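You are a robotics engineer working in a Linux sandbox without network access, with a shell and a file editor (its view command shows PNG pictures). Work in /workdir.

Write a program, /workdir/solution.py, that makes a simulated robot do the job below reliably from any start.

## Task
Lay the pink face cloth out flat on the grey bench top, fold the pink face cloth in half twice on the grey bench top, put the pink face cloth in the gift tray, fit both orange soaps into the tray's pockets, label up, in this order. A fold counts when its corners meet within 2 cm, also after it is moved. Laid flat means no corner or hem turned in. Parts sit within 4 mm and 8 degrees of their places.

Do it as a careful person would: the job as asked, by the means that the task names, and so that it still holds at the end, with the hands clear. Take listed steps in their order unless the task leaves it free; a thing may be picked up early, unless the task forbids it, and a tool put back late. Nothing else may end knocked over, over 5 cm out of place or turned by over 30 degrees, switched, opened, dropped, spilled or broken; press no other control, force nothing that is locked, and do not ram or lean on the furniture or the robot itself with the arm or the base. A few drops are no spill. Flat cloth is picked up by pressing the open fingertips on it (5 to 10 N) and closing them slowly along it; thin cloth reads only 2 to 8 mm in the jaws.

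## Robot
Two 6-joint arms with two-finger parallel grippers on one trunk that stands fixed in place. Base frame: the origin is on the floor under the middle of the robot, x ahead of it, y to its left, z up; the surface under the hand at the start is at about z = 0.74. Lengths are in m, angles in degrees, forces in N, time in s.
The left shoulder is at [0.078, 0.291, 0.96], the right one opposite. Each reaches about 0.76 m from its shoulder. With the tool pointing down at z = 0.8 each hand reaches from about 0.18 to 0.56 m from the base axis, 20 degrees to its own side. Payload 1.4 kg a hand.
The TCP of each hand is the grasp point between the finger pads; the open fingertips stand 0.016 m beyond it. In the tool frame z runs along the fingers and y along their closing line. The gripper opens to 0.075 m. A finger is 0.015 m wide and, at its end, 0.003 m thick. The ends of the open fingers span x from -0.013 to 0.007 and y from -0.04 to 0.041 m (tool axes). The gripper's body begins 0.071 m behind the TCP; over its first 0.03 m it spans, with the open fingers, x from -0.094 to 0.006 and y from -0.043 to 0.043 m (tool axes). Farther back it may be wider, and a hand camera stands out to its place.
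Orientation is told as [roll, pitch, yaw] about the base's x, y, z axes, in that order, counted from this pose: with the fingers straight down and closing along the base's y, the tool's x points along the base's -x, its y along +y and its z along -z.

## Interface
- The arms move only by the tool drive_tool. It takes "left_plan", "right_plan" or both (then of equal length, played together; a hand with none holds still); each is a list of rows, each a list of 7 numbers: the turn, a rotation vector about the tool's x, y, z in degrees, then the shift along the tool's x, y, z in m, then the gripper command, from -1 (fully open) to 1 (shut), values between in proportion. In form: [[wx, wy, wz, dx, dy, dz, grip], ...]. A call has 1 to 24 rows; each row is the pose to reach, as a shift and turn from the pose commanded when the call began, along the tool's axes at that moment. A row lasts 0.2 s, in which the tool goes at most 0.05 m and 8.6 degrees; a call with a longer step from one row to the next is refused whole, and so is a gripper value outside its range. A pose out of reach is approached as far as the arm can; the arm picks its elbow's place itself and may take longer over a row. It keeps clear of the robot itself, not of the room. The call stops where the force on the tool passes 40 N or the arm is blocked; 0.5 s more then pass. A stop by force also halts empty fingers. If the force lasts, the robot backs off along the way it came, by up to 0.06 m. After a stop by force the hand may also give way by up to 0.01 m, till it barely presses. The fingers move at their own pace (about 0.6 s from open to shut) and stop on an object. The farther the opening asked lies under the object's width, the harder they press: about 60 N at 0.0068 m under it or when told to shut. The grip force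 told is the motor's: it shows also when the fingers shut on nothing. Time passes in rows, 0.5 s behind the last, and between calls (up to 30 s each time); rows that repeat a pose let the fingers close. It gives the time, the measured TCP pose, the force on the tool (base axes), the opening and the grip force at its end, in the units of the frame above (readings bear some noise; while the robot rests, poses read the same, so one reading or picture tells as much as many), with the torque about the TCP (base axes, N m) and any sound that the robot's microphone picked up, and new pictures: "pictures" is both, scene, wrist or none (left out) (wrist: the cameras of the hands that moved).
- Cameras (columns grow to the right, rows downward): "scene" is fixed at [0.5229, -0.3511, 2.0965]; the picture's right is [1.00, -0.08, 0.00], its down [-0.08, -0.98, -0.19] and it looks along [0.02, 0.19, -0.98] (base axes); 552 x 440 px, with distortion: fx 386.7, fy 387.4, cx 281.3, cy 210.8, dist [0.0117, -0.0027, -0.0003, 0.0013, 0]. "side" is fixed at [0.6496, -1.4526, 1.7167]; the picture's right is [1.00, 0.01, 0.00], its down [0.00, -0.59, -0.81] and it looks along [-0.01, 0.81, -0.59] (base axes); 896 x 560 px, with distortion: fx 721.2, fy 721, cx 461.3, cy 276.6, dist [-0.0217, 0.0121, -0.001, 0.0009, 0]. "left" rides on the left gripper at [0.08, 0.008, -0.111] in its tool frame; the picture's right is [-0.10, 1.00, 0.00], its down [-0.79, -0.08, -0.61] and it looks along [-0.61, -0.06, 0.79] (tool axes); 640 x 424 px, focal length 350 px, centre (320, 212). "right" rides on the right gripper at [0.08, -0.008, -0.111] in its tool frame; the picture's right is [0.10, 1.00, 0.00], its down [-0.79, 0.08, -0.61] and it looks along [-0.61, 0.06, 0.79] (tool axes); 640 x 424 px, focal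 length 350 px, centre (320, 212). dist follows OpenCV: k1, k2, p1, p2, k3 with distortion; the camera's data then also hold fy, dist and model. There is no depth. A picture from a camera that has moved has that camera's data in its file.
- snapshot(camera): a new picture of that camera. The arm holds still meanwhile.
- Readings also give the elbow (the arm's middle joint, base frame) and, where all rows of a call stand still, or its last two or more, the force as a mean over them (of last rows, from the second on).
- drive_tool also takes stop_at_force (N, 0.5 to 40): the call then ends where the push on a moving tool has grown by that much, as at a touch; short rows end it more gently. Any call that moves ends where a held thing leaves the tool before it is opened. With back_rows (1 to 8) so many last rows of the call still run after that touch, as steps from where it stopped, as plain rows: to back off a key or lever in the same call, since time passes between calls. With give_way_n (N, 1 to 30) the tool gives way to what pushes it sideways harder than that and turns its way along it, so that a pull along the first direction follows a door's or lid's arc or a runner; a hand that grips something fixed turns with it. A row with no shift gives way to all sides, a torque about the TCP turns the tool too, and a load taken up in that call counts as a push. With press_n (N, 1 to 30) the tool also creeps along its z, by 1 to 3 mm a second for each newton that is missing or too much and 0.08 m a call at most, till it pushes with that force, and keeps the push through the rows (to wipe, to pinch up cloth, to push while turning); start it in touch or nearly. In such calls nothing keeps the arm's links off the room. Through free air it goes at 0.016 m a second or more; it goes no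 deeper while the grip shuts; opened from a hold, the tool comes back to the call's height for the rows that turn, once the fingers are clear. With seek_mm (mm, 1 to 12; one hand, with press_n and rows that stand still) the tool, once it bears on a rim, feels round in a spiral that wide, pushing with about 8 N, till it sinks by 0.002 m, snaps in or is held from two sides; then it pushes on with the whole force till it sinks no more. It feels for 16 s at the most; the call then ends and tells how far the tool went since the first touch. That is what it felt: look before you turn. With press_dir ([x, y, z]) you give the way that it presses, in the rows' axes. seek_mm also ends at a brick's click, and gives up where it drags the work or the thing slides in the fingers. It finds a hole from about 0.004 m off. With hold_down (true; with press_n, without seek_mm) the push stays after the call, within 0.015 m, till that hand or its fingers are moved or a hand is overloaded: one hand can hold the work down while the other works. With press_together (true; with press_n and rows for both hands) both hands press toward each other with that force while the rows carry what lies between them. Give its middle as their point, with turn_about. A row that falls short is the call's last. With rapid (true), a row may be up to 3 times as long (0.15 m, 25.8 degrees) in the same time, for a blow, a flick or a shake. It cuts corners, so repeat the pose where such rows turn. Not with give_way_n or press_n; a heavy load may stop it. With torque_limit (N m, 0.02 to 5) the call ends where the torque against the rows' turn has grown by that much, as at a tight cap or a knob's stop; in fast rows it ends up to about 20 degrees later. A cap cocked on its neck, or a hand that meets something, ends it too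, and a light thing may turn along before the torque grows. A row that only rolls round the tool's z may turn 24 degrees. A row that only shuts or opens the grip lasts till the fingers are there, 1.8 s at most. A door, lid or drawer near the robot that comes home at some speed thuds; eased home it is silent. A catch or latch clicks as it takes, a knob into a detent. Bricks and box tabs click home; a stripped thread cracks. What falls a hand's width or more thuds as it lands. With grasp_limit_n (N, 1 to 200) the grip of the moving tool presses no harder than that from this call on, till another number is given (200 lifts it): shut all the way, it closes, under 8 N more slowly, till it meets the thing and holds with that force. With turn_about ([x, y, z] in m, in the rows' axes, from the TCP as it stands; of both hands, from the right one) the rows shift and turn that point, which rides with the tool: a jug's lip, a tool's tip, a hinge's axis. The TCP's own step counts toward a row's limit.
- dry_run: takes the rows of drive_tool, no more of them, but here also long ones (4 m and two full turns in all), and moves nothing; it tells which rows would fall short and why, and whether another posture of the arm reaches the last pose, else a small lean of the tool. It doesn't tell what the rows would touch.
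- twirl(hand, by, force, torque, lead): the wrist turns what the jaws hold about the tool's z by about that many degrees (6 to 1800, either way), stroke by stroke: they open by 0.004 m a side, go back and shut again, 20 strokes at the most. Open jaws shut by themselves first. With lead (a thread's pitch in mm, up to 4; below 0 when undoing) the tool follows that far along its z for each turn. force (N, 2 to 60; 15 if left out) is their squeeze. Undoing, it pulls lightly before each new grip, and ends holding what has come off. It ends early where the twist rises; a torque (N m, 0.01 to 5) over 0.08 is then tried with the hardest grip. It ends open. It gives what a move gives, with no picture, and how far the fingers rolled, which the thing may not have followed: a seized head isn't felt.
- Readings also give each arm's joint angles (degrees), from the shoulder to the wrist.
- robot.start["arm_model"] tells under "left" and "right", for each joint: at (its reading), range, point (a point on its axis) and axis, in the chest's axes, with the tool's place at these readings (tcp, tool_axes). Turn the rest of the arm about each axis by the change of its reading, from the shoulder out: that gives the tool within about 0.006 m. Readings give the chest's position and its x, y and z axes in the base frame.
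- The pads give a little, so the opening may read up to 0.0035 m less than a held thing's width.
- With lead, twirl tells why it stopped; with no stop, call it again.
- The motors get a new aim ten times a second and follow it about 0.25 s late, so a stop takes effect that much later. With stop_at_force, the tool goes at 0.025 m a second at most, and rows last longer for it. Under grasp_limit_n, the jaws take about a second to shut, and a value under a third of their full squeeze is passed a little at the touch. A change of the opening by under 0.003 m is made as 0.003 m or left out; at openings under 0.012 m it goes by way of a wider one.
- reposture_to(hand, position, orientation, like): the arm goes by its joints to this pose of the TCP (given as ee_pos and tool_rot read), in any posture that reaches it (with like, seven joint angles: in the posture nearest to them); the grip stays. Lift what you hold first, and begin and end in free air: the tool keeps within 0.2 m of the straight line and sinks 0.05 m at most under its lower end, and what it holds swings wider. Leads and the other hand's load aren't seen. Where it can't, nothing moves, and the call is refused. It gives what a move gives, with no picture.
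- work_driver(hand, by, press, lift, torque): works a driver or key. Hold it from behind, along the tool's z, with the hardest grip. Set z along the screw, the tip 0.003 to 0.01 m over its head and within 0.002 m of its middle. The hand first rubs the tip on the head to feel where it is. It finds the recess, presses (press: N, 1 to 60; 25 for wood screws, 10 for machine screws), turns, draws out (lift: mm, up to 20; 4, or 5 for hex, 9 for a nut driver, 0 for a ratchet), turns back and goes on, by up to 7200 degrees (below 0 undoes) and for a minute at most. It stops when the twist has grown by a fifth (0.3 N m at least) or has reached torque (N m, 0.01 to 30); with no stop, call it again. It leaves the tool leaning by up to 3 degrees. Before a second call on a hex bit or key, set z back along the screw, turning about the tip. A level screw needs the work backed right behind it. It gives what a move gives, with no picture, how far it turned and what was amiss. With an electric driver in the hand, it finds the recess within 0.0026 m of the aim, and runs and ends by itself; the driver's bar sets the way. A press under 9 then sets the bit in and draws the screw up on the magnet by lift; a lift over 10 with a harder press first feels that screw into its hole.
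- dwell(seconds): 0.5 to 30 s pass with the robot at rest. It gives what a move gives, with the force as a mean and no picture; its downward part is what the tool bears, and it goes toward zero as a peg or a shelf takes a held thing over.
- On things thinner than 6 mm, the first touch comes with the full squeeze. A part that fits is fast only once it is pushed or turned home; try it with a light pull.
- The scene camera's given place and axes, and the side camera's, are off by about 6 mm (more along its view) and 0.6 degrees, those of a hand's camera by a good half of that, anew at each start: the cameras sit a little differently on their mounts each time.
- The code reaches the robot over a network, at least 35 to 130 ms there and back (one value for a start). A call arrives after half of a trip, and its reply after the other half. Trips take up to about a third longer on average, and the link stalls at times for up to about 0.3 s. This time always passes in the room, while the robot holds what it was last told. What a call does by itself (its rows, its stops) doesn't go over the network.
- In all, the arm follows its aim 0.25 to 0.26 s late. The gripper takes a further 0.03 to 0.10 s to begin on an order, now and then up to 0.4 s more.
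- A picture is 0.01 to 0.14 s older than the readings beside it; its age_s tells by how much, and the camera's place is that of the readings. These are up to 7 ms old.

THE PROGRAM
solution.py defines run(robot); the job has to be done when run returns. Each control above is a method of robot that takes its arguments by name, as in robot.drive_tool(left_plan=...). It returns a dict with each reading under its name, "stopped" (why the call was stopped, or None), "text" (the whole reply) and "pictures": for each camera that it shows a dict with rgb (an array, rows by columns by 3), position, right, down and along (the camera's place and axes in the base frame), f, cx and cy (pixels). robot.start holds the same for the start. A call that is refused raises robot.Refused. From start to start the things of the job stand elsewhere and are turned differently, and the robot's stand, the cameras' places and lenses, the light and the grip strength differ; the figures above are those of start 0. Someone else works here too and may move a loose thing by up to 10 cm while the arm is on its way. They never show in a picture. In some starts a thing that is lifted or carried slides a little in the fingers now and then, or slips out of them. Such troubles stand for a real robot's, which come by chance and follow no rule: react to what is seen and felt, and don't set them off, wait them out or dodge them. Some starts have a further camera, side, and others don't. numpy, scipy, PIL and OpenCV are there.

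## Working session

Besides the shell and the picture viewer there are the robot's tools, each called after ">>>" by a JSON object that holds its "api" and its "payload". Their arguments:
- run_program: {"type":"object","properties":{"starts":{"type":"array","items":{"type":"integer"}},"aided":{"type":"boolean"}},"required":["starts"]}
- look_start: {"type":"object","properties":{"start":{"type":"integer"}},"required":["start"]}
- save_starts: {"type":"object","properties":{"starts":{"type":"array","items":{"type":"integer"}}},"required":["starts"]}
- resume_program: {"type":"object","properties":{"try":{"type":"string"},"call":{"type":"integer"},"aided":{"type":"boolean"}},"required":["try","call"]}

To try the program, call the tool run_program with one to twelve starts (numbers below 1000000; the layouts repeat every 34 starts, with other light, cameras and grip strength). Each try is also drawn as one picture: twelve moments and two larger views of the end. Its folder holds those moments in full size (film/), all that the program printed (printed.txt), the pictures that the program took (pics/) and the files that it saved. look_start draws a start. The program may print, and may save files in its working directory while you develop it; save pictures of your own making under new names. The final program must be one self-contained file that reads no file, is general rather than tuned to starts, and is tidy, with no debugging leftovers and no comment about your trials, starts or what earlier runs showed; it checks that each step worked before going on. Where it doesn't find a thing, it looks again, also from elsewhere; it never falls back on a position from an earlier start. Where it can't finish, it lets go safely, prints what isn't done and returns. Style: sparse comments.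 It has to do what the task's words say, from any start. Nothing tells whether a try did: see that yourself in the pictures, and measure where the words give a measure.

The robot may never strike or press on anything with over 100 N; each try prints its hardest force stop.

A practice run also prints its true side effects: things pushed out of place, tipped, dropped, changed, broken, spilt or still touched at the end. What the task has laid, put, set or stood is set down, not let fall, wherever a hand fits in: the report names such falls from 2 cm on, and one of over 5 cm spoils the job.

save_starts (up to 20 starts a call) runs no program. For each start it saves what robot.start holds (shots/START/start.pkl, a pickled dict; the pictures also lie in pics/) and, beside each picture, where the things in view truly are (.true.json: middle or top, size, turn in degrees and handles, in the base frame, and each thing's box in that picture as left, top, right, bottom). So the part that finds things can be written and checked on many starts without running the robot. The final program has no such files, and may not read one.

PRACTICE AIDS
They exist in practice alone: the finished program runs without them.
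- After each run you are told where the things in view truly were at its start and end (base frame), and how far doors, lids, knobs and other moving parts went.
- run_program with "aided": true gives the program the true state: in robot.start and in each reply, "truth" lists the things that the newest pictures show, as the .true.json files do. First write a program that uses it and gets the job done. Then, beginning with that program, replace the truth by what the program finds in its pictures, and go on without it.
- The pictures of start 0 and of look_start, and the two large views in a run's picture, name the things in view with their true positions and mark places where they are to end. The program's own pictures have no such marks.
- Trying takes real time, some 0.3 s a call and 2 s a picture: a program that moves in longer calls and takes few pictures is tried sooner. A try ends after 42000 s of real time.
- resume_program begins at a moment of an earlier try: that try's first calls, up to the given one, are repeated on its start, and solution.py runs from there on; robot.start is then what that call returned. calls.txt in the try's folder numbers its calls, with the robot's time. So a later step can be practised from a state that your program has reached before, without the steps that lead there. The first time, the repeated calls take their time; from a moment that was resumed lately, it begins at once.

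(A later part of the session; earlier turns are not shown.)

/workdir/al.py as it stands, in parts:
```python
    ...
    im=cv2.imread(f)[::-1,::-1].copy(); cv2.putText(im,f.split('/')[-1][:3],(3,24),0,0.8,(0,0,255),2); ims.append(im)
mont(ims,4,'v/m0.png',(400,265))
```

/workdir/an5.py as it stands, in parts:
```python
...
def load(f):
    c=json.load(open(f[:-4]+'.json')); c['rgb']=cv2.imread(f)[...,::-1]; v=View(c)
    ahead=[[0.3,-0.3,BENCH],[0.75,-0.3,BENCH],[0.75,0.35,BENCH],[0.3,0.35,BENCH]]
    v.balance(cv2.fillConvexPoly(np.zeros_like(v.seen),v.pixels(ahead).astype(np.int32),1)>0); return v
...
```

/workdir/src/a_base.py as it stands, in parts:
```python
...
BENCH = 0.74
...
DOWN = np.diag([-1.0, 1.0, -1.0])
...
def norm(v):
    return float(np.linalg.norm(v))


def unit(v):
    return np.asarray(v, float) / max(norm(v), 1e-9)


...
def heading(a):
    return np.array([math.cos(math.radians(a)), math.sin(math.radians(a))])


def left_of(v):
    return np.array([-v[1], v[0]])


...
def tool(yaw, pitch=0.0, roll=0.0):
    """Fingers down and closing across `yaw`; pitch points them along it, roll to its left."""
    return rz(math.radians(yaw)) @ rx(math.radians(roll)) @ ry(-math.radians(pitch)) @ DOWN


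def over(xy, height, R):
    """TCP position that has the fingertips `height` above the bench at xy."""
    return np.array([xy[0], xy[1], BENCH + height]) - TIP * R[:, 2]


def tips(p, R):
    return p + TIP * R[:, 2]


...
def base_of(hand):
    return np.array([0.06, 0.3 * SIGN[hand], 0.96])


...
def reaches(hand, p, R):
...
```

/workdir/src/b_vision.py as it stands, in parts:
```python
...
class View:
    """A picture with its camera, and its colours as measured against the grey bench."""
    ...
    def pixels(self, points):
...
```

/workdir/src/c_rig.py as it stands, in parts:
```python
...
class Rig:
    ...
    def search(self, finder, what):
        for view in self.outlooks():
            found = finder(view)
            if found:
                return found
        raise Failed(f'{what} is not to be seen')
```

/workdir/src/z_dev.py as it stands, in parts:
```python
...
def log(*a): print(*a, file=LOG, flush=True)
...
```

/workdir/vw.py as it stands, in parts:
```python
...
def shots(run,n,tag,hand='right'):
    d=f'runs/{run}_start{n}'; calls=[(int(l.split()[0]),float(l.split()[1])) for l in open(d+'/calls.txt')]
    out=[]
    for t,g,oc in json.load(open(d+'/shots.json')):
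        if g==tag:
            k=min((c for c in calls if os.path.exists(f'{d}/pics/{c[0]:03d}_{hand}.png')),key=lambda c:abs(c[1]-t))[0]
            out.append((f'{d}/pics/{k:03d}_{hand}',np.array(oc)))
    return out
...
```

```bash
cd /workdir; cat src/a_base.py; sed -n 1,120p src/b_vision.py
```

```text
"""Spread a face cloth, fold it twice, lay it in the gift tray and seat two soaps."""
import itertools
import math
import re

import cv2
import numpy as np
from scipy.optimize import least_squares
from scipy.spatial.transform import Rotation as Rot

BENCH = 0.74
TIP = 0.016
SPAN = 0.075
CLOTH = 0.265
SIGN = {'left': 1.0, 'right': -1.0}
HANDS = tuple(SIGN)
UP = np.array([0.0, 0.0, 1.0])
DOWN = np.diag([-1.0, 1.0, -1.0])


class Failed(Exception):
    """A step that did not work."""


# ---------------------------------------------------------------- geometry

def norm(v):
    return float(np.linalg.norm(v))


def unit(v):
    return np.asarray(v, float) / max(norm(v), 1e-9)


def bearing(v):
    return math.degrees(math.atan2(v[1], v[0]))


def heading(a):
    return np.array([math.cos(math.radians(a)), math.sin(math.radians(a))])


def left_of(v):
    return np.array([-v[1], v[0]])


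def wrap(a, period=360):
    return (a + period / 2) % period - period / 2


def rx(a):
    c, s = math.cos(a), math.sin(a)
    return np.array([[1, 0, 0], [0, c, -s], [0, s, c]])


def ry(a):
    c, s = math.cos(a), math.sin(a)
    return np.array([[c, 0, s], [0, 1, 0], [-s, 0, c]])


def rz(a):
    c, s = math.cos(a), math.sin(a)
    return np.array([[c, -s, 0], [s, c, 0], [0, 0, 1]])


def turn_of(vector):
    return cv2.Rodrigues(np.asarray(vector, float))[0]


def turn_between(a, b):
    return Rot.from_matrix(a.T @ b).as_rotvec()


def tool(yaw, pitch=0.0, roll=0.0):
    """Fingers down and closing across `yaw`; pitch points them along it, roll to its left."""
    return rz(math.radians(yaw)) @ rx(math.radians(roll)) @ ry(-math.radians(pitch)) @ DOWN


def over(xy, height, R):
    """TCP position that has the fingertips `height` above the bench at xy."""
    return np.array([xy[0], xy[1], BENCH + height]) - TIP * R[:, 2]


def tips(p, R):
    return p + TIP * R[:, 2]


# ---------------------------------------------------------------- arm model

UPPER, FORE, WRIST, BEND = 0.264, 0.2522, 0.0737, math.radians(13.76)
HAND = np.array([0.044, 0.0, 0.1666])
LIMITS = np.radians([[-144, 169], [-84, 114], [38, 171], [-82, 82], [7, 173], [-112, 112]])
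STIFFNESS = np.array([80.0, 80.0, 80.0, 10.0, 10.0, 10.0])
FRICTION = np.radians([0.3, 1.2, 0.9, 0.65, 0.4, 0.55])
# Spheres round the gripper, the wrist and the camera: tool x, y, z and radius.
BULK = np.array([[0, 0.03, 0, 0.012], [0, -0.03, 0, 0.012], [-0.02, 0.04, -0.09, 0.022],
                 [-0.02, -0.04, -0.09, 0.022], [-0.06, 0, -0.095, 0.045],
                 [-0.044, 0, -0.1666, 0.069], [0.09, 0, -0.111, 0.02]])
PLATFORM = np.array([0.175, 0.41, 0.865])


def base_of(hand):
    return np.array([0.06, 0.3 * SIGN[hand], 0.96])


def forward(hand, q):
    """TCP position, orientation and position Jacobian at joint angles q."""
    s = SIGN[hand]
    A = rz(-s * q[0])

    def link(a):
        return A[:, 0] * math.sin(a) + UP * math.cos(a)

    shoulder = base_of(hand) + 0.02 * A[:, 0]
    elbow = shoulder + UPPER * link(q[1])
    knuckle = elbow + FORE * link(q[1] + q[2] - BEND)
    pitch = q[1] + q[2] + q[3]
    wrist = knuckle + WRIST * link(pitch)
    B = A @ ry(pitch - math.pi)
    C = B @ rx(s * (q[4] - math.pi / 2))
    R = C @ rz(s * q[5]) @ DOWN
    p = wrist + R @ HAND
    axes = np.array([-s * UP, A[:, 1], A[:, 1], A[:, 1], s * B[:, 0], s * C[:, 2]])
    points = np.array([base_of(hand), shoulder, elbow, knuckle, wrist, wrist])
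    return p, R, np.cross(axes, p - points).T


def inverse(hand, p, R):
    s = SIGN[hand]
    w = p - R @ HAND - base_of(hand)
    azimuth = math.atan2(w[1], w[0])
    M = rz(-azimuth) @ R @ DOWN
    pitch = math.atan2(M[0, 2], M[2, 2]) + math.pi
    x = math.hypot(w[0], w[1]) - 0.02 - WRIST * math.sin(pitch)
    z = w[2] - WRIST * math.cos(pitch)
    k = (x * x + z * z - UPPER ** 2 - FORE ** 2) / (2 * UPPER * FORE)
    if abs(k) > 1:
        return None
    bend = math.acos(k)
    lift = math.atan2(x, z) - math.atan2(FORE * math.sin(bend), UPPER + FORE * k)
    side = math.asin(-max(-1.0, min(1.0, M[1, 2])))
    return np.array([-s * azimuth, lift, bend + BEND, pitch - lift - bend - BEND,
                     s * side + math.pi / 2, s * math.atan2(M[1, 0], M[1, 1])])


def reaches(hand, p, R):
    q = inverse(hand, p, R)
    if q is None or (q < LIMITS[:, 0]).any() or (q > LIMITS[:, 1]).any():
        return False
    centres = p + BULK[:, :3] @ R.T
    beyond = np.maximum(np.c_[centres[:, 0], abs(centres[:, 1]), centres[:, 2]] - PLATFORM, 0)
    post = np.linalg.norm(centres[:, :2] - base_of(hand)[:2], axis=1) - 0.06
    return bool((np.minimum(np.linalg.norm(beyond, axis=1), post) > BULK[:, 3]).all())


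def gap_between(a, b):
    """Free room between two grippers at poses a and b."""
    ca, cb = a[0] + BULK[:, :3] @ a[1].T, b[0] + BULK[:, :3] @ b[1].T
    return float((np.linalg.norm(ca[:, None] - cb, axis=2) - BULK[:, 3, None] - BULK[:, 3]).min())


def leaning(hand, xy, height, R):
    """The pose nearest to R with the fingertips at a place, leaning as far as the reach needs."""
    out = unit(np.asarray(xy) - base_of(hand)[:2])
    axis = np.array([out[1], -out[0], 0])
    for twist in (0, 10, -10, 20, -20, 35, -35):
        for tilt in [*range(0, 76, 2), *range(-2, -30, -2)]:
            Q = turn_of(axis * math.radians(tilt)) @ rz(math.radians(twist)) @ R
            if reaches(hand, over(xy, height, Q), Q):
                return over(xy, height, Q), Q
    raise Failed(f'the {hand} hand cannot reach [{xy[0]:.2f}, {xy[1]:.2f}]')


def grasps(hand, xy, wanted, slack=0):
    """Ways to set the fingertips down at xy, near one of the (yaw, roll) wanted: (cost, orientation)."""
    found = []
    margin = 0.012 * unit(np.asarray(xy) - base_of(hand)[:2])
    for rank, (yaw, roll) in enumerate(wanted):
        for off in range(-slack, slack + 1, 10 if slack > 20 else 5):
            for pitch in range(-32, 37, 4):
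                R = tool(yaw + off, pitch, roll)
                if all(reaches(hand, over(xy + k * margin, z, R), R) for k, z in ((-0.5, -0.02), (1, 0), (1, 0.04))):
                    found.append((abs(off) + 0.7 * abs(pitch) + 12 * rank, R))
    return sorted(found, key=lambda f: f[0])


def across(direction):
    """Both ways of closing the fingers across a direction."""
    return [(bearing(direction), 0), (bearing(direction) + 180, 0)]


def along(inward, lean):
    """Both ways of closing the fingers along a direction, pointing into it by `lean`."""
    return [(bearing(inward) - 90, lean), (bearing(inward) + 90, -lean)]


def yaw_of(R):
    return bearing(R[:, 1]) - 90


def pitch_of(R):
    return math.degrees(math.asin(R[:2, 2] @ heading(yaw_of(R))))


# ---------------------------------------------------------------- pictures

# Corners of a finger in the tool frame, y counted outward from its pad.
FINGER = np.array([[0.008, 0, 0.016], [0.008, 0.003, 0.016], [-0.013, 0, 0.016], [-0.013, 0.003, 0.016],
                   [0.007, 0.025, -0.05], [0.007, -0.001, -0.05], [-0.05, -0.001, -0.05],
                   [-0.04, 0.028, -0.05], [0.007, 0.025, -0.075]])
HOUSING = np.array([[x, y, z] for x in (0.006, -0.09) for y in (-0.046, 0.046) for z in (-0.056, -0.1)])


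class View:
    """A picture with its camera, and its colours as measured against the grey bench."""

    def __init__(self, picture):
        self.rgb = np.asarray(picture['rgb'], np.float32)
        self.at = np.array(picture['position'], float)
        u, _, vt = np.linalg.svd([picture['right'], picture['down'], picture['along']])
        self.axes = u @ vt
        self.K = np.array([[picture['f'], 0, picture['cx']],
                           [0, picture.get('fy') or picture['f'], picture['cy']], [0, 0, 1.0]])
        self.dist = np.array(np.zeros(5) if picture.get('dist') is None else picture['dist'], float)
        self.seen = np.ones(self.rgb.shape[:2], np.uint8)
        self.grey = None

    def pixels(self, points):
        c = (np.asarray(points, float) - self.at) @ self.axes.T
        depth = np.maximum(c[..., 2], 1e-3)
        x, y = c[..., 0] / depth, c[..., 1] / depth
        k1, k2, p1, p2, k3 = self.dist
        r2 = np.minimum(x * x + y * y, 2.0)
        g = 1 + r2 * (k1 + r2 * (k2 + r2 * k3))
        x, y = x * g + 2 * p1 * x * y + p2 * (r2 + 2 * x * x), y * g + p1 * (r2 + 2 * y * y) + 2 * p2 * x * y
        return np.stack([self.K[0, 0] * x + self.K[0, 2], self.K[1, 1] * y + self.K[1, 2]], -1)

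    def hide(self, points):
        hull = cv2.convexHull(self.pixels(points).astype(np.int32))
        cv2.fillConvexPoly(self.seen, hull, 0)
        cv2.polylines(self.seen, [hull], True, 0, 4)

    def hide_gripper(self, p, R, width):
        for part in [HOUSING] + [(FINGER + [0, width / 2, 0]) * [1, s, 1] for s in (1, -1)]:
            self.hide(p + part @ R.T)

    def hide_pink(self):
        r, g, b = cv2.split(cv2.blur(self.rgb, (5, 5)) / self.grey)
        pink = (r > 1.1 * g) & (g - b < 0.03 * g + 0.4 * (r - g))
        pink = cv2.morphologyEx(pink.astype(np.uint8), cv2.MORPH_OPEN, np.ones((7, 7), np.uint8))
        self.seen[cv2.dilate(pink, np.ones((9, 9), np.uint8)) > 0] = 0

    def mount_error(self, p, R, width):
        """How far the camera sits from its given place, in tool axes, going by the fingertips."""
        ends = p + np.array([[0.007, s * (width / 2 + 0.0016), TIP] for s in (1, -1)]) @ R.T
        grey = cv2.GaussianBlur(self.rgb.mean(2), (0, 0), 0.8)
        found = []
        for u, v in self.pixels(ends).astype(int):
            window = grey[v - 30:v + 40, u - 32:u + 33]
            dark, bright = np.percentile(window, (4, 60))
            labels = cv2.connectedComponents((window < (dark + bright) / 2).astype(np.uint8))[1]
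            rows, columns = np.nonzero(labels == np.bincount(labels[-1], minlength=2)[1:].argmax() + 1)
            if bright < 1.6 * dark or not len(rows) or rows.min() < 3:
                return None
            end = columns[rows < rows.min() + 3]
            if np.ptp(end) > 14:
                return None
            found.append([u - 32 + end.mean(), v - 30 + rows.min() - 0.5])
        fit = least_squares(lambda d: (self.pixels(ends - R @ d) - found).ravel(), np.zeros(3), x_scale=0.001)
        return fit.x if abs(fit.fun).max() < 4 and norm(fit.x) < 0.015 else None

    def balance(self, region=None):
        """Take the commonest nearly colourless tone as the bench's grey."""
        rgb = cv2.blur(self.rgb, (5, 5))
        use = (self.seen > 0) if region is None else region
        px = rgb[use & (rgb.max(2) < 250) & (rgb.min(2) > 45)][::3]
        ab = np.log(px[:, [0, 2]] / px[:, 1:2])
        plain = (ab[:, 0] < 0.12) & (abs(ab[:, 1] + 0.03) < 0.18) & (ab[:, 0] > -0.22)
        self.grey = np.median(px[plain], 0) if plain.sum() > 200 else np.full(3, 160.0)


class Patch:
    """A view redrawn from straight above on a level plane; columns run along x, rows along y."""

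    def __init__(self, view, low, high, res, z=BENCH + 0.003):
        self.low, self.res = np.array(low, float), res
        xs, ys = np.meshgrid(np.arange(low[0], high[0], res), np.arange(low[1], high[1], res))
        uv = view.pixels(np.stack([xs, ys, np.full_like(xs, z)], -1)).astype(np.float32)
        rgb = cv2.remap(view.rgb, uv, None, cv2.INTER_LINEAR, borderMode=cv2.BORDER_REPLICATE)
        self.seen = cv2.remap(view.seen, uv, None, cv2.INTER_NEAREST) > 0
        self.xy = np.stack([xs, ys], -1)
        rgb = cv2.GaussianBlur(rgb, (0, 0), 0.8)
        self.glare = rgb[..., 0] > 249
        rgb = rgb * (view.grey[1] / view.grey)
        self.light = rgb[..., 1] / view.grey[1]
        self.red = (rgb[..., 0] - rgb[..., 1]) / (rgb[..., 1] + 12)
        self.yellow = (rgb[..., 1] - rgb[..., 2]) / (rgb[..., 1] + 12)
        self.rgb = rgb  #DEV

    def place(self, px):
        return self.low + np.asarray(px, float) * self.res

    def pink(self):
        level = np.where(self.yellow < 0.03 + 0.4 * self.red, self.red, 0).astype(np.float32)
        size = int(0.03 / self.res) | 1
        smooth = cv2.blur(level, (size // 5 | 1, size // 5 | 1))
        peak = cv2.dilate(smooth, np.ones((size, size), np.uint8))
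        # The cloth is the first thing to be overexposed, and then loses its colour.
        mask = (level > np.clip(0.5 * peak, 0.06, 0.17)) | (self.glare & (self.yellow < 0.09))
        mask &= self.seen & (self.light > 0.2)
        return cv2.morphologyEx(mask.astype(np.uint8), cv2.MORPH_OPEN, np.ones((3, 3), np.uint8))

    def wood(self):
        return ramp(self.yellow, 0.08, 0.18) * ramp(self.red, -0.08, -0.02) * self.seen

    def mean_over(self, level, yaw, *boxes):
        """At each place, the mean level in boxes (x, y, half length, half width) turned by yaw."""
        half = int(max(math.hypot(abs(x) + a, abs(y) + b) for x, y, a, b in boxes) / self.res) + 2
        xy = np.stack(np.meshgrid(*[np.arange(-half, half + 1) * self.res] * 2), -1)
        u, v = xy @ heading(yaw), xy @ heading(yaw + 90)
        kernel = sum(np.clip(0.5 + np.minimum(a - abs(u - x), b - abs(v - y)) / self.res, 0, 1)
                     for x, y, a, b in boxes)
        return cv2.filter2D(level.astype(np.float32), -1, kernel / kernel.sum(), borderType=cv2.BORDER_CONSTANT)
```

```bash
cd /workdir; for r in 026 028 038 039; do echo $r $(for d in runs/${r}_start*; do grep LOOK $d/log.txt | tail -1 | cut -d' ' -f2; done); done; for r in 033 034 035 036 037; do echo $r $(grep LOOK runs/${r}_start10/log.txt | cut -d' ' -f2); done; grep LOOK runs/039_start12/log.txt | cut -d' ' -f2 | tr '\n' ' '; ls runs/039_start12 runs/039_start12/pics | head -40; ls runs/039_start12/pics | wc -l
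```

```text
026 t=283/2776 t=336/3393 t=286/2853 t=285/2710 t=246/2350 t=250/2422 t=306/3055 t=292/2887 t=267/2495 t=289/2691 t=295/2971 t=344/3330
028 t=255/1591 t=275/1675 t=247/1539 t=243/1460 t=382/2330 t=242/1361 t=335/1989 t=381/2083 t=226/1427 t=246/1390 t=229/1513 t=317/1956
038 t=269/2062 t=306/2474 t=261/2024 t=277/2123
039 t=363/2760 t=240/1759 t=406/2966 t=447/3085
033 t=179/1069 t=224/1381
034 t=179/6 t=225/409
035 t=179/5
036 t=179/7 t=230/481
037 t=179/5 t=201/95 t=252/675
t=3/11 t=12/35 t=19/52 t=48/348 t=70/531 t=98/779 t=121/973 t=163/1300 t=211/1662 t=269/2050 t=305/2239 t=363/2760 runs/039_start12:
calls.txt
film
film.png
log.txt
pics
printed.txt
shots.json
solution.py
view_packL_310.pkl
view_packR_275.pkl
view_stripL_228.pkl
view_stripR_217.pkl
view_trayHem_367.pkl

runs/039_start12/pics:
000_left.json
000_left.png
000_right.json
000_right.png
000_scene.json
000_scene.png
000_side.json
000_side.png
003_scene.json
003_scene.png
005_left.json
005_left.png
010_scene.json
010_scene.png
012_left.json
012_left.png
017_scene.json
017_scene.png
019_left.json
019_left.png
024_left.json
024_left.png
037_scene.json
037_scene.png
156
```

```bash
cd /workdir; cat mont.py; cat > vv.py <<'E'
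import sys,glob,pickle,numpy as np,cv2
from mont import mont
exec(open('src/a_base.py').read())
ims=[]
for f in sys.argv[2:]:
    d=pickle.load(open(f,'rb')); v=View(d['pic'])
    if d['mounts']: v.at=v.at+d['pose'][1]@np.median(d['mounts'],0)
    px=v.pixels(d['oc']); c=px.mean(0); S=int(sys.argv[1]); 
    if np.ptp(px,axis=0).max()>200: c=px[np.argmin(np.linalg.norm(d['oc'][:,:2]-d['xy'],axis=1))]
    x0=int(np.clip(c[0]-S,0,640-2*S)); y0=int(np.clip(c[1]-S*0.75,0,424-1.5*S))
    im=cv2.resize(d['pic']['rgb'][y0:y0+int(1.5*S),x0:x0+2*S],(480,360),interpolation=cv2.INTER_CUBIC)[...,::-1].copy()
    for k,p in zip('ABCD',px): cv2.putText(im,k,tuple(((p-[x0,y0])*240/S+[-4,4]).astype(int)),0,0.4,(255,0,0),1)
    cv2.putText(im,f.split('/')[1][4:]+' '+f.split('view_')[1][:-4],(4,14),0,0.5,(0,0,0),1)
    ims.append(im)
while len(ims)%4: ims.append(ims[0]*0)
cv2.imwrite('v/m0.png',np.vstack([np.hstack(ims[i:i+4]) for i in range(0,len(ims),4)]))
E
python3 vv.py 110 runs/039_start*/view_pack*.pkl runs/039_start*/view_tray*.pkl; ls runs/039_start*/view*
```

```text
import cv2,numpy as np,sys
def mont(ims,cols,out,sz=None):
    if sz is None: sz=(max(i.shape[1] for i in ims),max(i.shape[0] for i in ims))
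    ims=[cv2.resize(i,sz,interpolation=cv2.INTER_AREA if i.shape[1]>sz[0] else cv2.INTER_CUBIC) for i in ims]
    while len(ims)%cols: ims.append(np.zeros_like(ims[0]))
    cv2.imwrite(out,np.vstack([np.hstack(ims[i:i+cols]) for i in range(0,len(ims),cols)]))
runs/039_start12/view_packL_310.pkl
runs/039_start12/view_packR_275.pkl
runs/039_start12/view_stripL_228.pkl
runs/039_start12/view_stripR_217.pkl
runs/039_start12/view_trayHem_367.pkl
runs/039_start2/view_packL_245.pkl
runs/039_start2/view_packR_207.pkl
runs/039_start2/view_stripL_154.pkl
runs/039_start2/view_stripR_142.pkl
runs/039_start22/view_packL_354.pkl
runs/039_start22/view_packR_319.pkl
runs/039_start22/view_stripL_270.pkl
runs/039_start22/view_stripR_258.pkl
runs/039_start3/view_packL_347.pkl
runs/039_start3/view_packL_403.pkl
runs/039_start3/view_stripL_281.pkl
runs/039_start3/view_stripR_268.pkl
runs/039_start3/view_trayHem_452.pklTraceback (most recent call last):
  File "/workdir/vv.py", line 6, in <module>
    d=pickle.load(open(f,'rb')); v=View(d['pic'])
                                   ^^^^
NameError: name 'View' is not defined
```

View /workdir/v/m0.png

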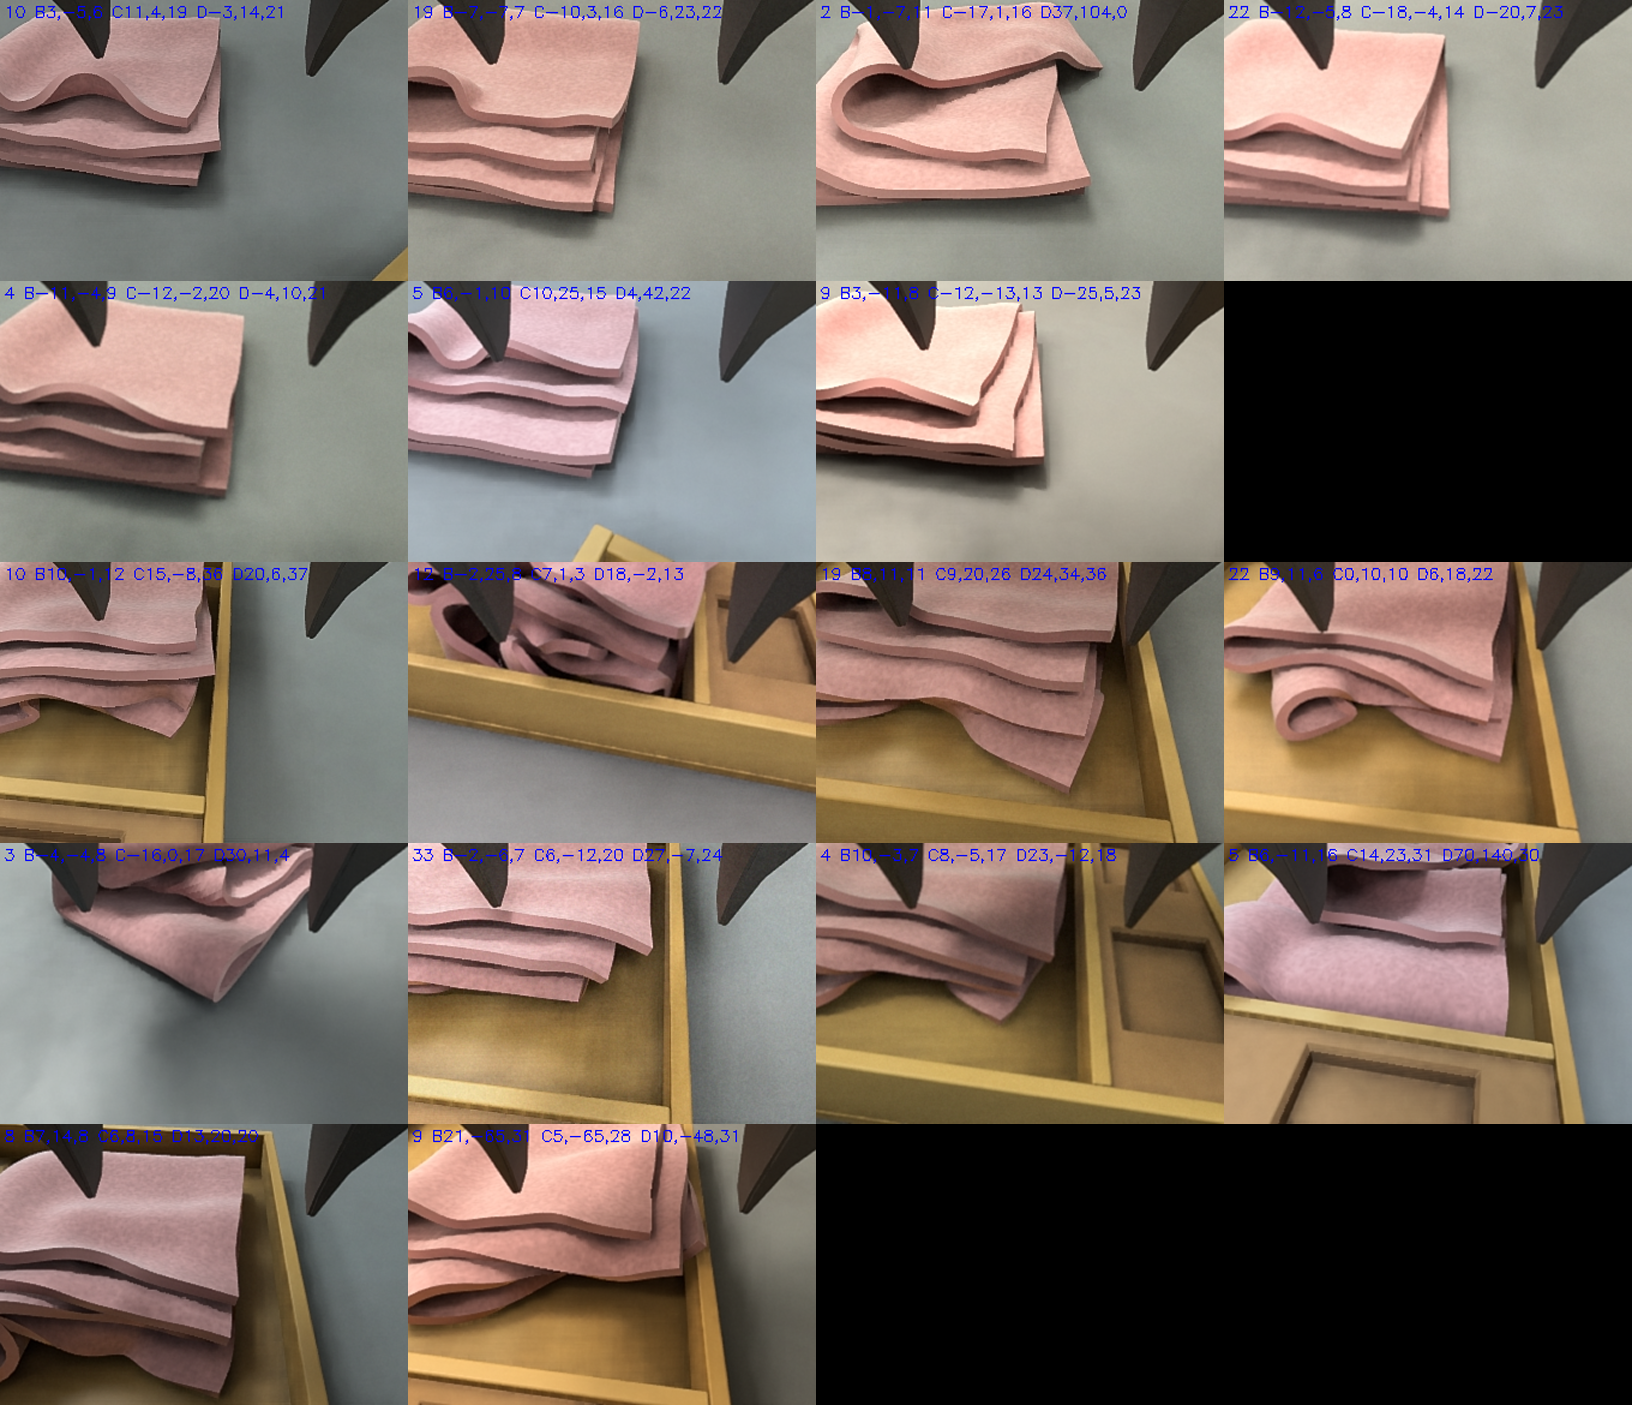

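```bash
cd /workdir; sed -i "s#^exec(open('src/a_base.py').read())#exec(open('src/a_base.py').read()+open('src/b_vision.py').read())#" vv.py; python3 vv.py 110 runs/039_start*/view_pack*.pkl runs/039_start*/view_tray*.pkl runs/039_start{2,12}/view_strip*.pkl
```

```text
(no output)
```

View /workdir/v/m0.png

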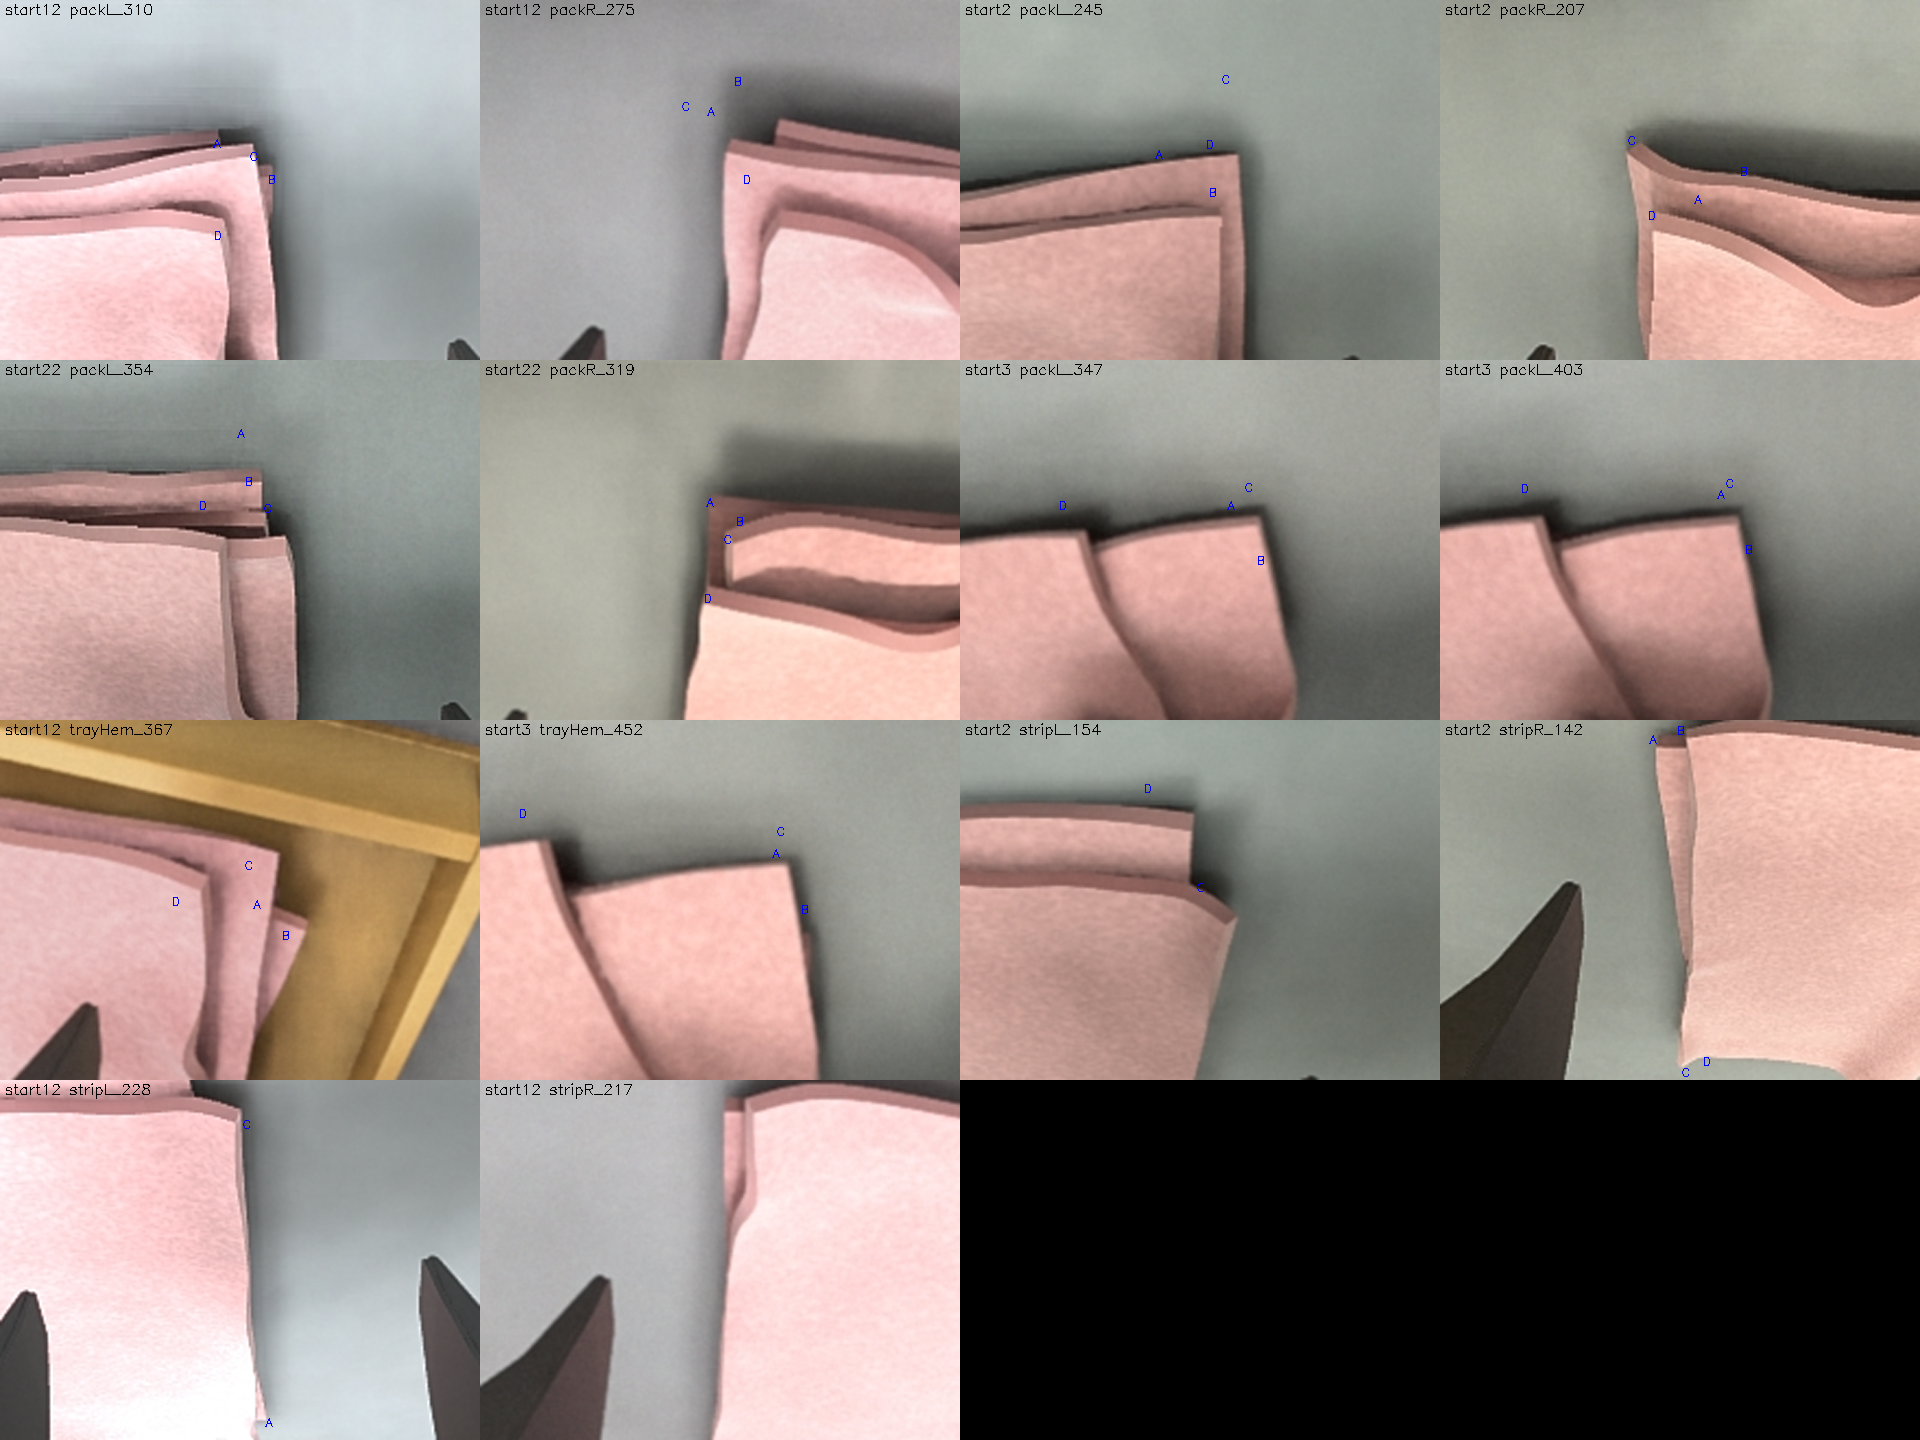

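```bash
cd /workdir; cat > an8.py <<'E'
import sys,re,json,numpy as np
exec(open('src/a_base.py').read())
for d in sys.argv[1:]:
    S=json.load(open(f'runs/{d}/shots.json')); L=open(f'runs/{d}/log.txt').read().split('\n'); k=0; last=None; print('==',d); on=False
    for l in L:
        m=re.match(r'\s+(\w+)\s+t=(\d+) (\w) p=\[(.*?)\] e=\[(.*?)\] rot=\[(.*?)\].* w=([\d.]+)',l)
        if m: last=(np.array(m[4].split(),float),Rot.from_euler('xyz',np.array(m[6].split(),float),degrees=True).as_matrix()@DOWN,float(m[7]))
        if l.startswith('STOW') : on=True
        if on and re.search('gauge|LEVEL',l): print('    ',l.strip()[:80])
        if l.startswith('ST '):
            t,tag,oc=S[k]; k+=1; oc=np.array(oc)
            if tag in('held','up','lift','over','rim','down','stow') and last:
                p,R,w=last; tp=tips(p,R); y=R[:2,1]/norm(R[:2,1]); 
                if tag in('held','down','rim','stow') and y@(oc[3,:2]-tp[:2])<0: y=-y
                rel=np.c_[(oc[:,:2]-tp[:2])@y,(oc[:,:2]-tp[:2])@left_of(y),oc[:,2]-tp[2]]*1000
                print(f'{tag:5s} z={(tp[2]-BENCH)*1000:.0f} lean={np.degrees(np.arcsin(R[:2,2]@y)):.0f} pitch={np.degrees(np.arcsin(R[:2,2]@left_of(y))):.0f} w={w*1000:.1f}',rel.round().astype(int).tolist(),np.linalg.norm(rel,axis=1).round().astype(int))
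E
python3 an8.py 035_start10 037_start10 038_start10 038_start4 038_start5 039_start12 039_start22
```

```text
== 035_start10
held  z=3 lean=44 pitch=3 w=8.5 [[101, 56, 0], [109, 56, 5], [109, 64, 11], [90, 55, 23]] [116 123 127 108]
lift  z=71 lean=-44 pitch=-1 w=8.5 [[-66, -55, -68], [-74, -57, -63], [-74, -64, -57], [-59, -55, -49]] [110 113 113  95]
up    z=140 lean=-44 pitch=-1 w=8.5 [[19, -41, -126], [-9, -49, -117], [-19, -53, -112], [-26, -58, -77]] [134 128 126 100]
down  z=106 lean=44 pitch=1 w=8.5 [[-19, 51, -103], [6, 48, -103], [19, 52, -103], [40, 58, -71]] [117 114 117 101]
down  z=81 lean=43 pitch=3 w=8.5 [[7, 52, -78], [32, 49, -78], [44, 53, -78], [62, 58, -49]] [ 94  98 105  98]
down  z=52 lean=43 pitch=3 w=8.5 [[37, 56, -49], [59, 50, -49], [91, 57, -49], [71, 61, -19]] [ 83  91 119  96]
down  z=28 lean=43 pitch=3 w=8.5 [[76, 65, -25], [82, 54, -25], [104, 61, -20], [80, 64, 2]] [103 102 122 102]
down  z=15 lean=44 pitch=1 w=8.5 [[83, 64, -12], [89, 53, -12], [109, 60, -2], [84, 63, 15]] [105 104 124 106]
== 037_start10
     gauge r in=-4.9 side=22.2 level=11.5
     gauge r in=-2.2 side=-6.2 level=11.3
     LEVEL r layers=4 bench=7.4 step=8.5 trim=-0.5
held  z=10 lean=28 pitch=44 w=8.8 [[105, 44, -7], [113, 44, -2], [111, 52, 5], [91, 46, 15]] [114 121 123 103]
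up    z=174 lean=-28 pitch=-42 w=8.5 [[15, -28, -132], [2, -45, -120], [-12, -49, -108], [-24, -53, -74]] [136 128 119  94]
over  z=173 lean=-29 pitch=-40 w=8.5 [[20, -31, -131], [5, -47, -121], [-5, -49, -110], [-19, -55, -76]] [136 129 120  96]
down  z=134 lean=29 pitch=39 w=8.5 [[-11, 32, -131], [3, 46, -121], [11, 48, -110], [23, 55, -76]] [136 130 121  97]
down  z=119 lean=29 pitch=39 w=8.5 [[41, 45, -115], [52, 49, -107], [57, 48, -95], [44, 51, -70]] [131 129 121  97]
down  z=101 lean=29 pitch=39 w=8.5 [[80, 46, -85], [87, 50, -73], [86, 47, -56], [63, 53, -46]] [126 124 114  94]
down  z=79 lean=29 pitch=39 w=8.5 [[76, 49, -71], [79, 51, -65], [76, 48, -56], [54, 54, -51]] [115 114 107  92]
down  z=50 lean=29 pitch=39 w=8.5 [[101, 50, -42], [103, 50, -35], [98, 49, -26], [75, 54, -21]] [120 120 113  95]
down  z=24 lean=30 pitch=40 w=8.5 [[113, 51, -16], [112, 51, -9], [107, 50, 0], [84, 55, 4]] [125 124 118 100]
stow  z=62 lean=9 pitch=41 w=49.5 [[134, 50, -54], [133, 52, -47], [130, 51, -38], [106, 54, -34]] [153 151 145 124]
== 038_start10
     gauge r in=-0.9 side=10.9 level=9.2
     gauge r in=0.7 side=7.3 level=9.1
     LEVEL r layers=4 bench=2.9 step=8.0 trim=-0.8
held  z=5 lean=37 pitch=16 w=9.0 [[100, 42, -2], [111, 54, 0], [112, 64, 5], [98, 47, 18]] [109 124 130 110]
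over  z=179 lean=-10 pitch=-32 w=8.3 [[33, -53, -112], [19, -72, -113], [27, -83, -89], [-4, -80, -63]] [128 135 124 101]
rim   z=109 lean=3 pitch=22 w=8.0 [[-9, 48, -101], [42, 63, -100], [44, 76, -72], [34, 66, -67]] [112 126 114 100]
down  z=23 lean=1 pitch=16 w=8.0 [[63, 55, -15], [108, 63, -15], [94, 73, 16], [82, 62, 13]] [ 85 126 120 104]
stow  z=55 lean=0 pitch=16 w=50.0 [[91, 55, -47], [137, 64, -47], [122, 72, -16], [110, 61, -19]] [116 158 142 127]
== 038_start4
     gauge r in=-2.1 side=-2.9 level=6.1
     LEVEL r layers=4 bench=0.0 step=7.6 trim=-1.3
held  z=1 lean=36 pitch=13 w=9.0 [[107, 52, 2], [117, 57, 6], [99, 75, 7], [88, 63, 20]] [119 130 125 110]
over  z=177 lean=-7 pitch=-12 w=8.3 [[28, -51, -116], [13, -60, -117], [10, -70, -92], [-11, -72, -63]] [130 132 117  96]
rim   z=109 lean=-1 pitch=11 w=8.3 [[27, 45, -101], [40, 60, -101], [18, 71, -93], [20, 70, -65]] [114 124 119  98]
down  z=22 lean=-1 pitch=12 w=8.3 [[100, 47, -14], [108, 60, -9], [89, 73, -9], [68, 71, 4]] [112 124 115  98]
stow  z=58 lean=-1 pitch=11 w=50.3 [[131, 49, -50], [139, 62, -44], [119, 75, -45], [99, 74, -32]] [149 158 147 128]
== 038_start5
     gauge r in=2.2 side=2.7 level=11.7
     LEVEL r layers=4 bench=5.1 step=7.7 trim=-1.1
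held  z=8 lean=39 pitch=10 w=9.5 [[90, 67, -5], [94, 64, 2], [100, 60, 11], [83, 52, 18]] [113 114 117  99]
over  z=182 lean=-23 pitch=-24 w=8.4 [[40, -38, -113], [42, -51, -89], [15, -76, -78], [1, -76, -47]] [126 110 110  89]
rim   z=116 lean=7 pitch=14 w=8.4 [[-4, 58, -108], [-7, 62, -97], [8, 69, -89], [9, 67, -63]] [122 115 112  92]
down  z=24 lean=0 pitch=9 w=8.4 [[74, 68, -16], [71, 72, -10], [78, 75, -2], [56, 69, 7]] [102 102 108  90]
stow  z=63 lean=0 pitch=8 w=49.8 [[98, 68, -55], [97, 72, -49], [103, 75, -41], [84, 71, -34]] [132 130 134 115]
== 039_start12
     gauge r in=-2.1 side=7.3 level=11.4
     LEVEL r layers=4 bench=4.6 step=8.4 trim=-0.5
held  z=6 lean=38 pitch=12 w=8.7 [[110, 33, -3], [121, 26, 3], [117, 38, 8], [106, 30, 21]] [114 123 123 112]
over  z=165 lean=-34 pitch=-12 w=8.2 [[6, -31, -119], [-14, -37, -116], [-17, -52, -102], [-32, -48, -79]] [123 123 116  98]
rim   z=102 lean=30 pitch=13 w=8.2 [[77, 30, -66], [82, 30, -58], [72, 50, -60], [61, 50, -52]] [105 104 106  94]
down  z=25 lean=2 pitch=13 w=8.0 [[106, 39, -17], [114, 38, -10], [105, 56, -10], [90, 55, 6]] [114 121 119 106]
stow  z=64 lean=0 pitch=14 w=50.2 [[139, 39, -56], [146, 36, -49], [135, 55, -49], [121, 54, -34]] [155 159 154 137]
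== 039_start22
     gauge r in=-3.9 side=0.4 level=8.3
     LEVEL r layers=4 bench=3.0 step=8.3 trim=-0.8
held  z=5 lean=34 pitch=26 w=7.8 [[115, 47, -2], [115, 40, 5], [119, 43, 16], [105, 51, 22]] [124 122 127 119]
over  z=155 lean=-30 pitch=-22 w=6.8 [[7, -47, -123], [-3, -47, -115], [-16, -47, -114], [-6, -65, -81]] [131 124 124 104]
rim   z=106 lean=27 pitch=23 w=6.8 [[46, 50, -98], [52, 47, -94], [62, 49, -89], [32, 65, -75]] [120 117 119 105]
down  z=23 lean=3 pitch=24 w=6.8 [[105, 55, -15], [103, 53, -8], [108, 53, 3], [75, 73, 4]] [119 116 120 105]
stow  z=59 lean=1 pitch=24 w=39.9 [[130, 56, -51], [128, 53, -44], [134, 53, -33], [101, 74, -33]] [150 146 148 130]
```

```bash
cd /workdir; cat > fm.py <<'E'
exec(open('src/a_base.py').read())
def steady(hand,*poses,least=-12):
    for pitch in sorted(range(least,45,2),key=abs):
        turns=[tool(yaw,pitch,roll) for _,yaw,roll in poses]; places=[xy for xy,*_ in poses]
        if all(reaches(hand,over(xy+k*unit(xy-base_of(hand)[:2]),z,R),R) for xy,R in zip(places,turns) for k,z in((-0.006,-0.02),(0.012,0),(0.012,0.04))): return pitch
for s in (1,-1):
  for b in (0,15,30,45,60):
    print('side',s,'inward',b,'cols y=0.0..0.2')
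    for x in (0.34,0.37,0.40,0.43,0.46):
        row=[]
        for y in (0,0.04,0.08,0.12,0.16,0.2):
            u=heading(b); c=np.array([x,y]); at=c-0.028*u+0.012*left_of(u); yaw=b+90*s
            p=steady('right',(at,yaw,0),(at-0.03*u,yaw,-8*s),(at,yaw,-40*s),least=-20); row.append('  .' if p is None else f'{p:3d}')
        print(' ',x,*row)
E
python3 fm.py | paste - - - - - - | cut -c1-220; grep -n "match_outline" -A48 src/d_things.py | sed -n 1,70p; grep -E "PRESENT|sight|options" runs/039_start3/log.txt | tail -22
```

```text
side 1 inward 0 cols y=0.0..0.2	  0.34   .   .   .   .   .   .	  0.37   .   .   .   .   .   .	  0.4   0   0  10  18  26  34	  0.43   0   6  14  24  32  40	  0.46   4  12  22  30  38   .
side 1 inward 15 cols y=0.0..0.2	  0.34   .   .   .   .   .   .	  0.37  36  36  34  34  34  34	  0.4   8   8   6  18  28  40	  0.43   0   2  14  24  36   .	  0.46   0  10  22  34   .   .
side 1 inward 30 cols y=0.0..0.2	  0.34  36  36  36  36  36  36	  0.37  22  22  22  22  24  40	  0.4   2   2   2  18  36   .	  0.43   0   0  12  32   .   .	  0.46   0   4  32   .   .   .
side 1 inward 45 cols y=0.0..0.2	  0.34  24  24  24  24  24   .	  0.37  10  10  10  10   .   .	  0.4   0   0   0   .   .   .	  0.43   0   0   0   .   .   .	  0.46   0   0   .   .   .   .
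side 1 inward 60 cols y=0.0..0.2	  0.34  12  12  12  12   .   .	  0.37   0   0   0   0   .   .	  0.4   0   0   0   0   .   .	  0.43   0   0   0   .   .   .	  0.46   0   0  -6   .   .   .
side -1 inward 0 cols y=0.0..0.2	  0.34   .   .   .   .   .   .	  0.37   .   .   .   .   .   .	  0.4   .   .   .   .   .   .	  0.43   .   .   .   .   .   .	  0.46   .   .   .   .   .   .
side -1 inward 15 cols y=0.0..0.2	  0.34   .   .   .   .   .   .	  0.37   .   .   .   .   .   .	  0.4 -14   .   .   .   .   .	  0.43  -8   .   .   .   .   .	  0.46   0 -12   .   .   .   .
side -1 inward 30 cols y=0.0..0.2	  0.34 -12 -12 -12 -16   .   .	  0.37   0   0   0  -6 -16   .	  0.4   0   0   0   0 -18   .	  0.43   0   0   0 -16   .   .	  0.46   0   0 -16   .   .   .
side -1 inward 45 cols y=0.0..0.2	  0.34 -10 -10 -10  -8  -8   .	  0.37   0   0   0   0   .   .	  0.4   0   0   0   .   .   .	  0.43   0   0   0   .   .   .	  0.46   0   0   .   .   .   .
side -1 inward 60 cols y=0.0..0.2	  0.34  -2  -2  -2  -2   .   .	  0.37   0   0   0   0   .   .	  0.4   0   0   0  20   .   .	  0.43   0   0   6   .   .   .	  0.46   0   4  24   .   .   .
  sight left [-5. -5.] [ 9. -0.] 0.91
  sight left [-12.  -4.] [ 4. -5.] 0.97
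  sight left [-17.  -3.] [ 4. -6.] 0.97
  sight left [-19.  -4.] [ 4. -6.] 0.97
PRESENT [0.437 0.128] [0.405 0.083] 90
  sight left [-2. -4.] [ 4. -5.] 0.91
  sight left [0. 0.] [ 2. -9.] 0.9
PRESENT [0.405 0.094] [0.405 0.083] 7
  options [(63, 0, 36), (28, 90, 28), (93, 180, 28), (102, 270, 28)]
  sight right [-6. 23.] [-2.  4.] 0.89
  sight right [-3.  4.] [-8. 27.] 0.93
  sight right None [-11.  31.] 0.85
PRESENT [0.426 0.107] [0.405 0.083] 22
  sight left [-1.  2.] [ 2. -9.] 0.93
  sight left [0. 1.] [ 1. -7.] 0.92
PRESENT [0.41  0.097] [0.405 0.083] 2
  options [(69, 0, 42), (26, 90, 26), (91, 180, 26), (100, 270, 26)]
  sight right [ 1. -4.] [-11.  31.] 0.93
  sight right [-3.  3.] [-10.  27.] 0.95
  sight right [ 17. -18.] [-13.  30.] 0.79
  sight right [ 13. -14.] [-3. 15.] 0.87
  sight right [ 11. -14.] [5. 2.] 0.9
```

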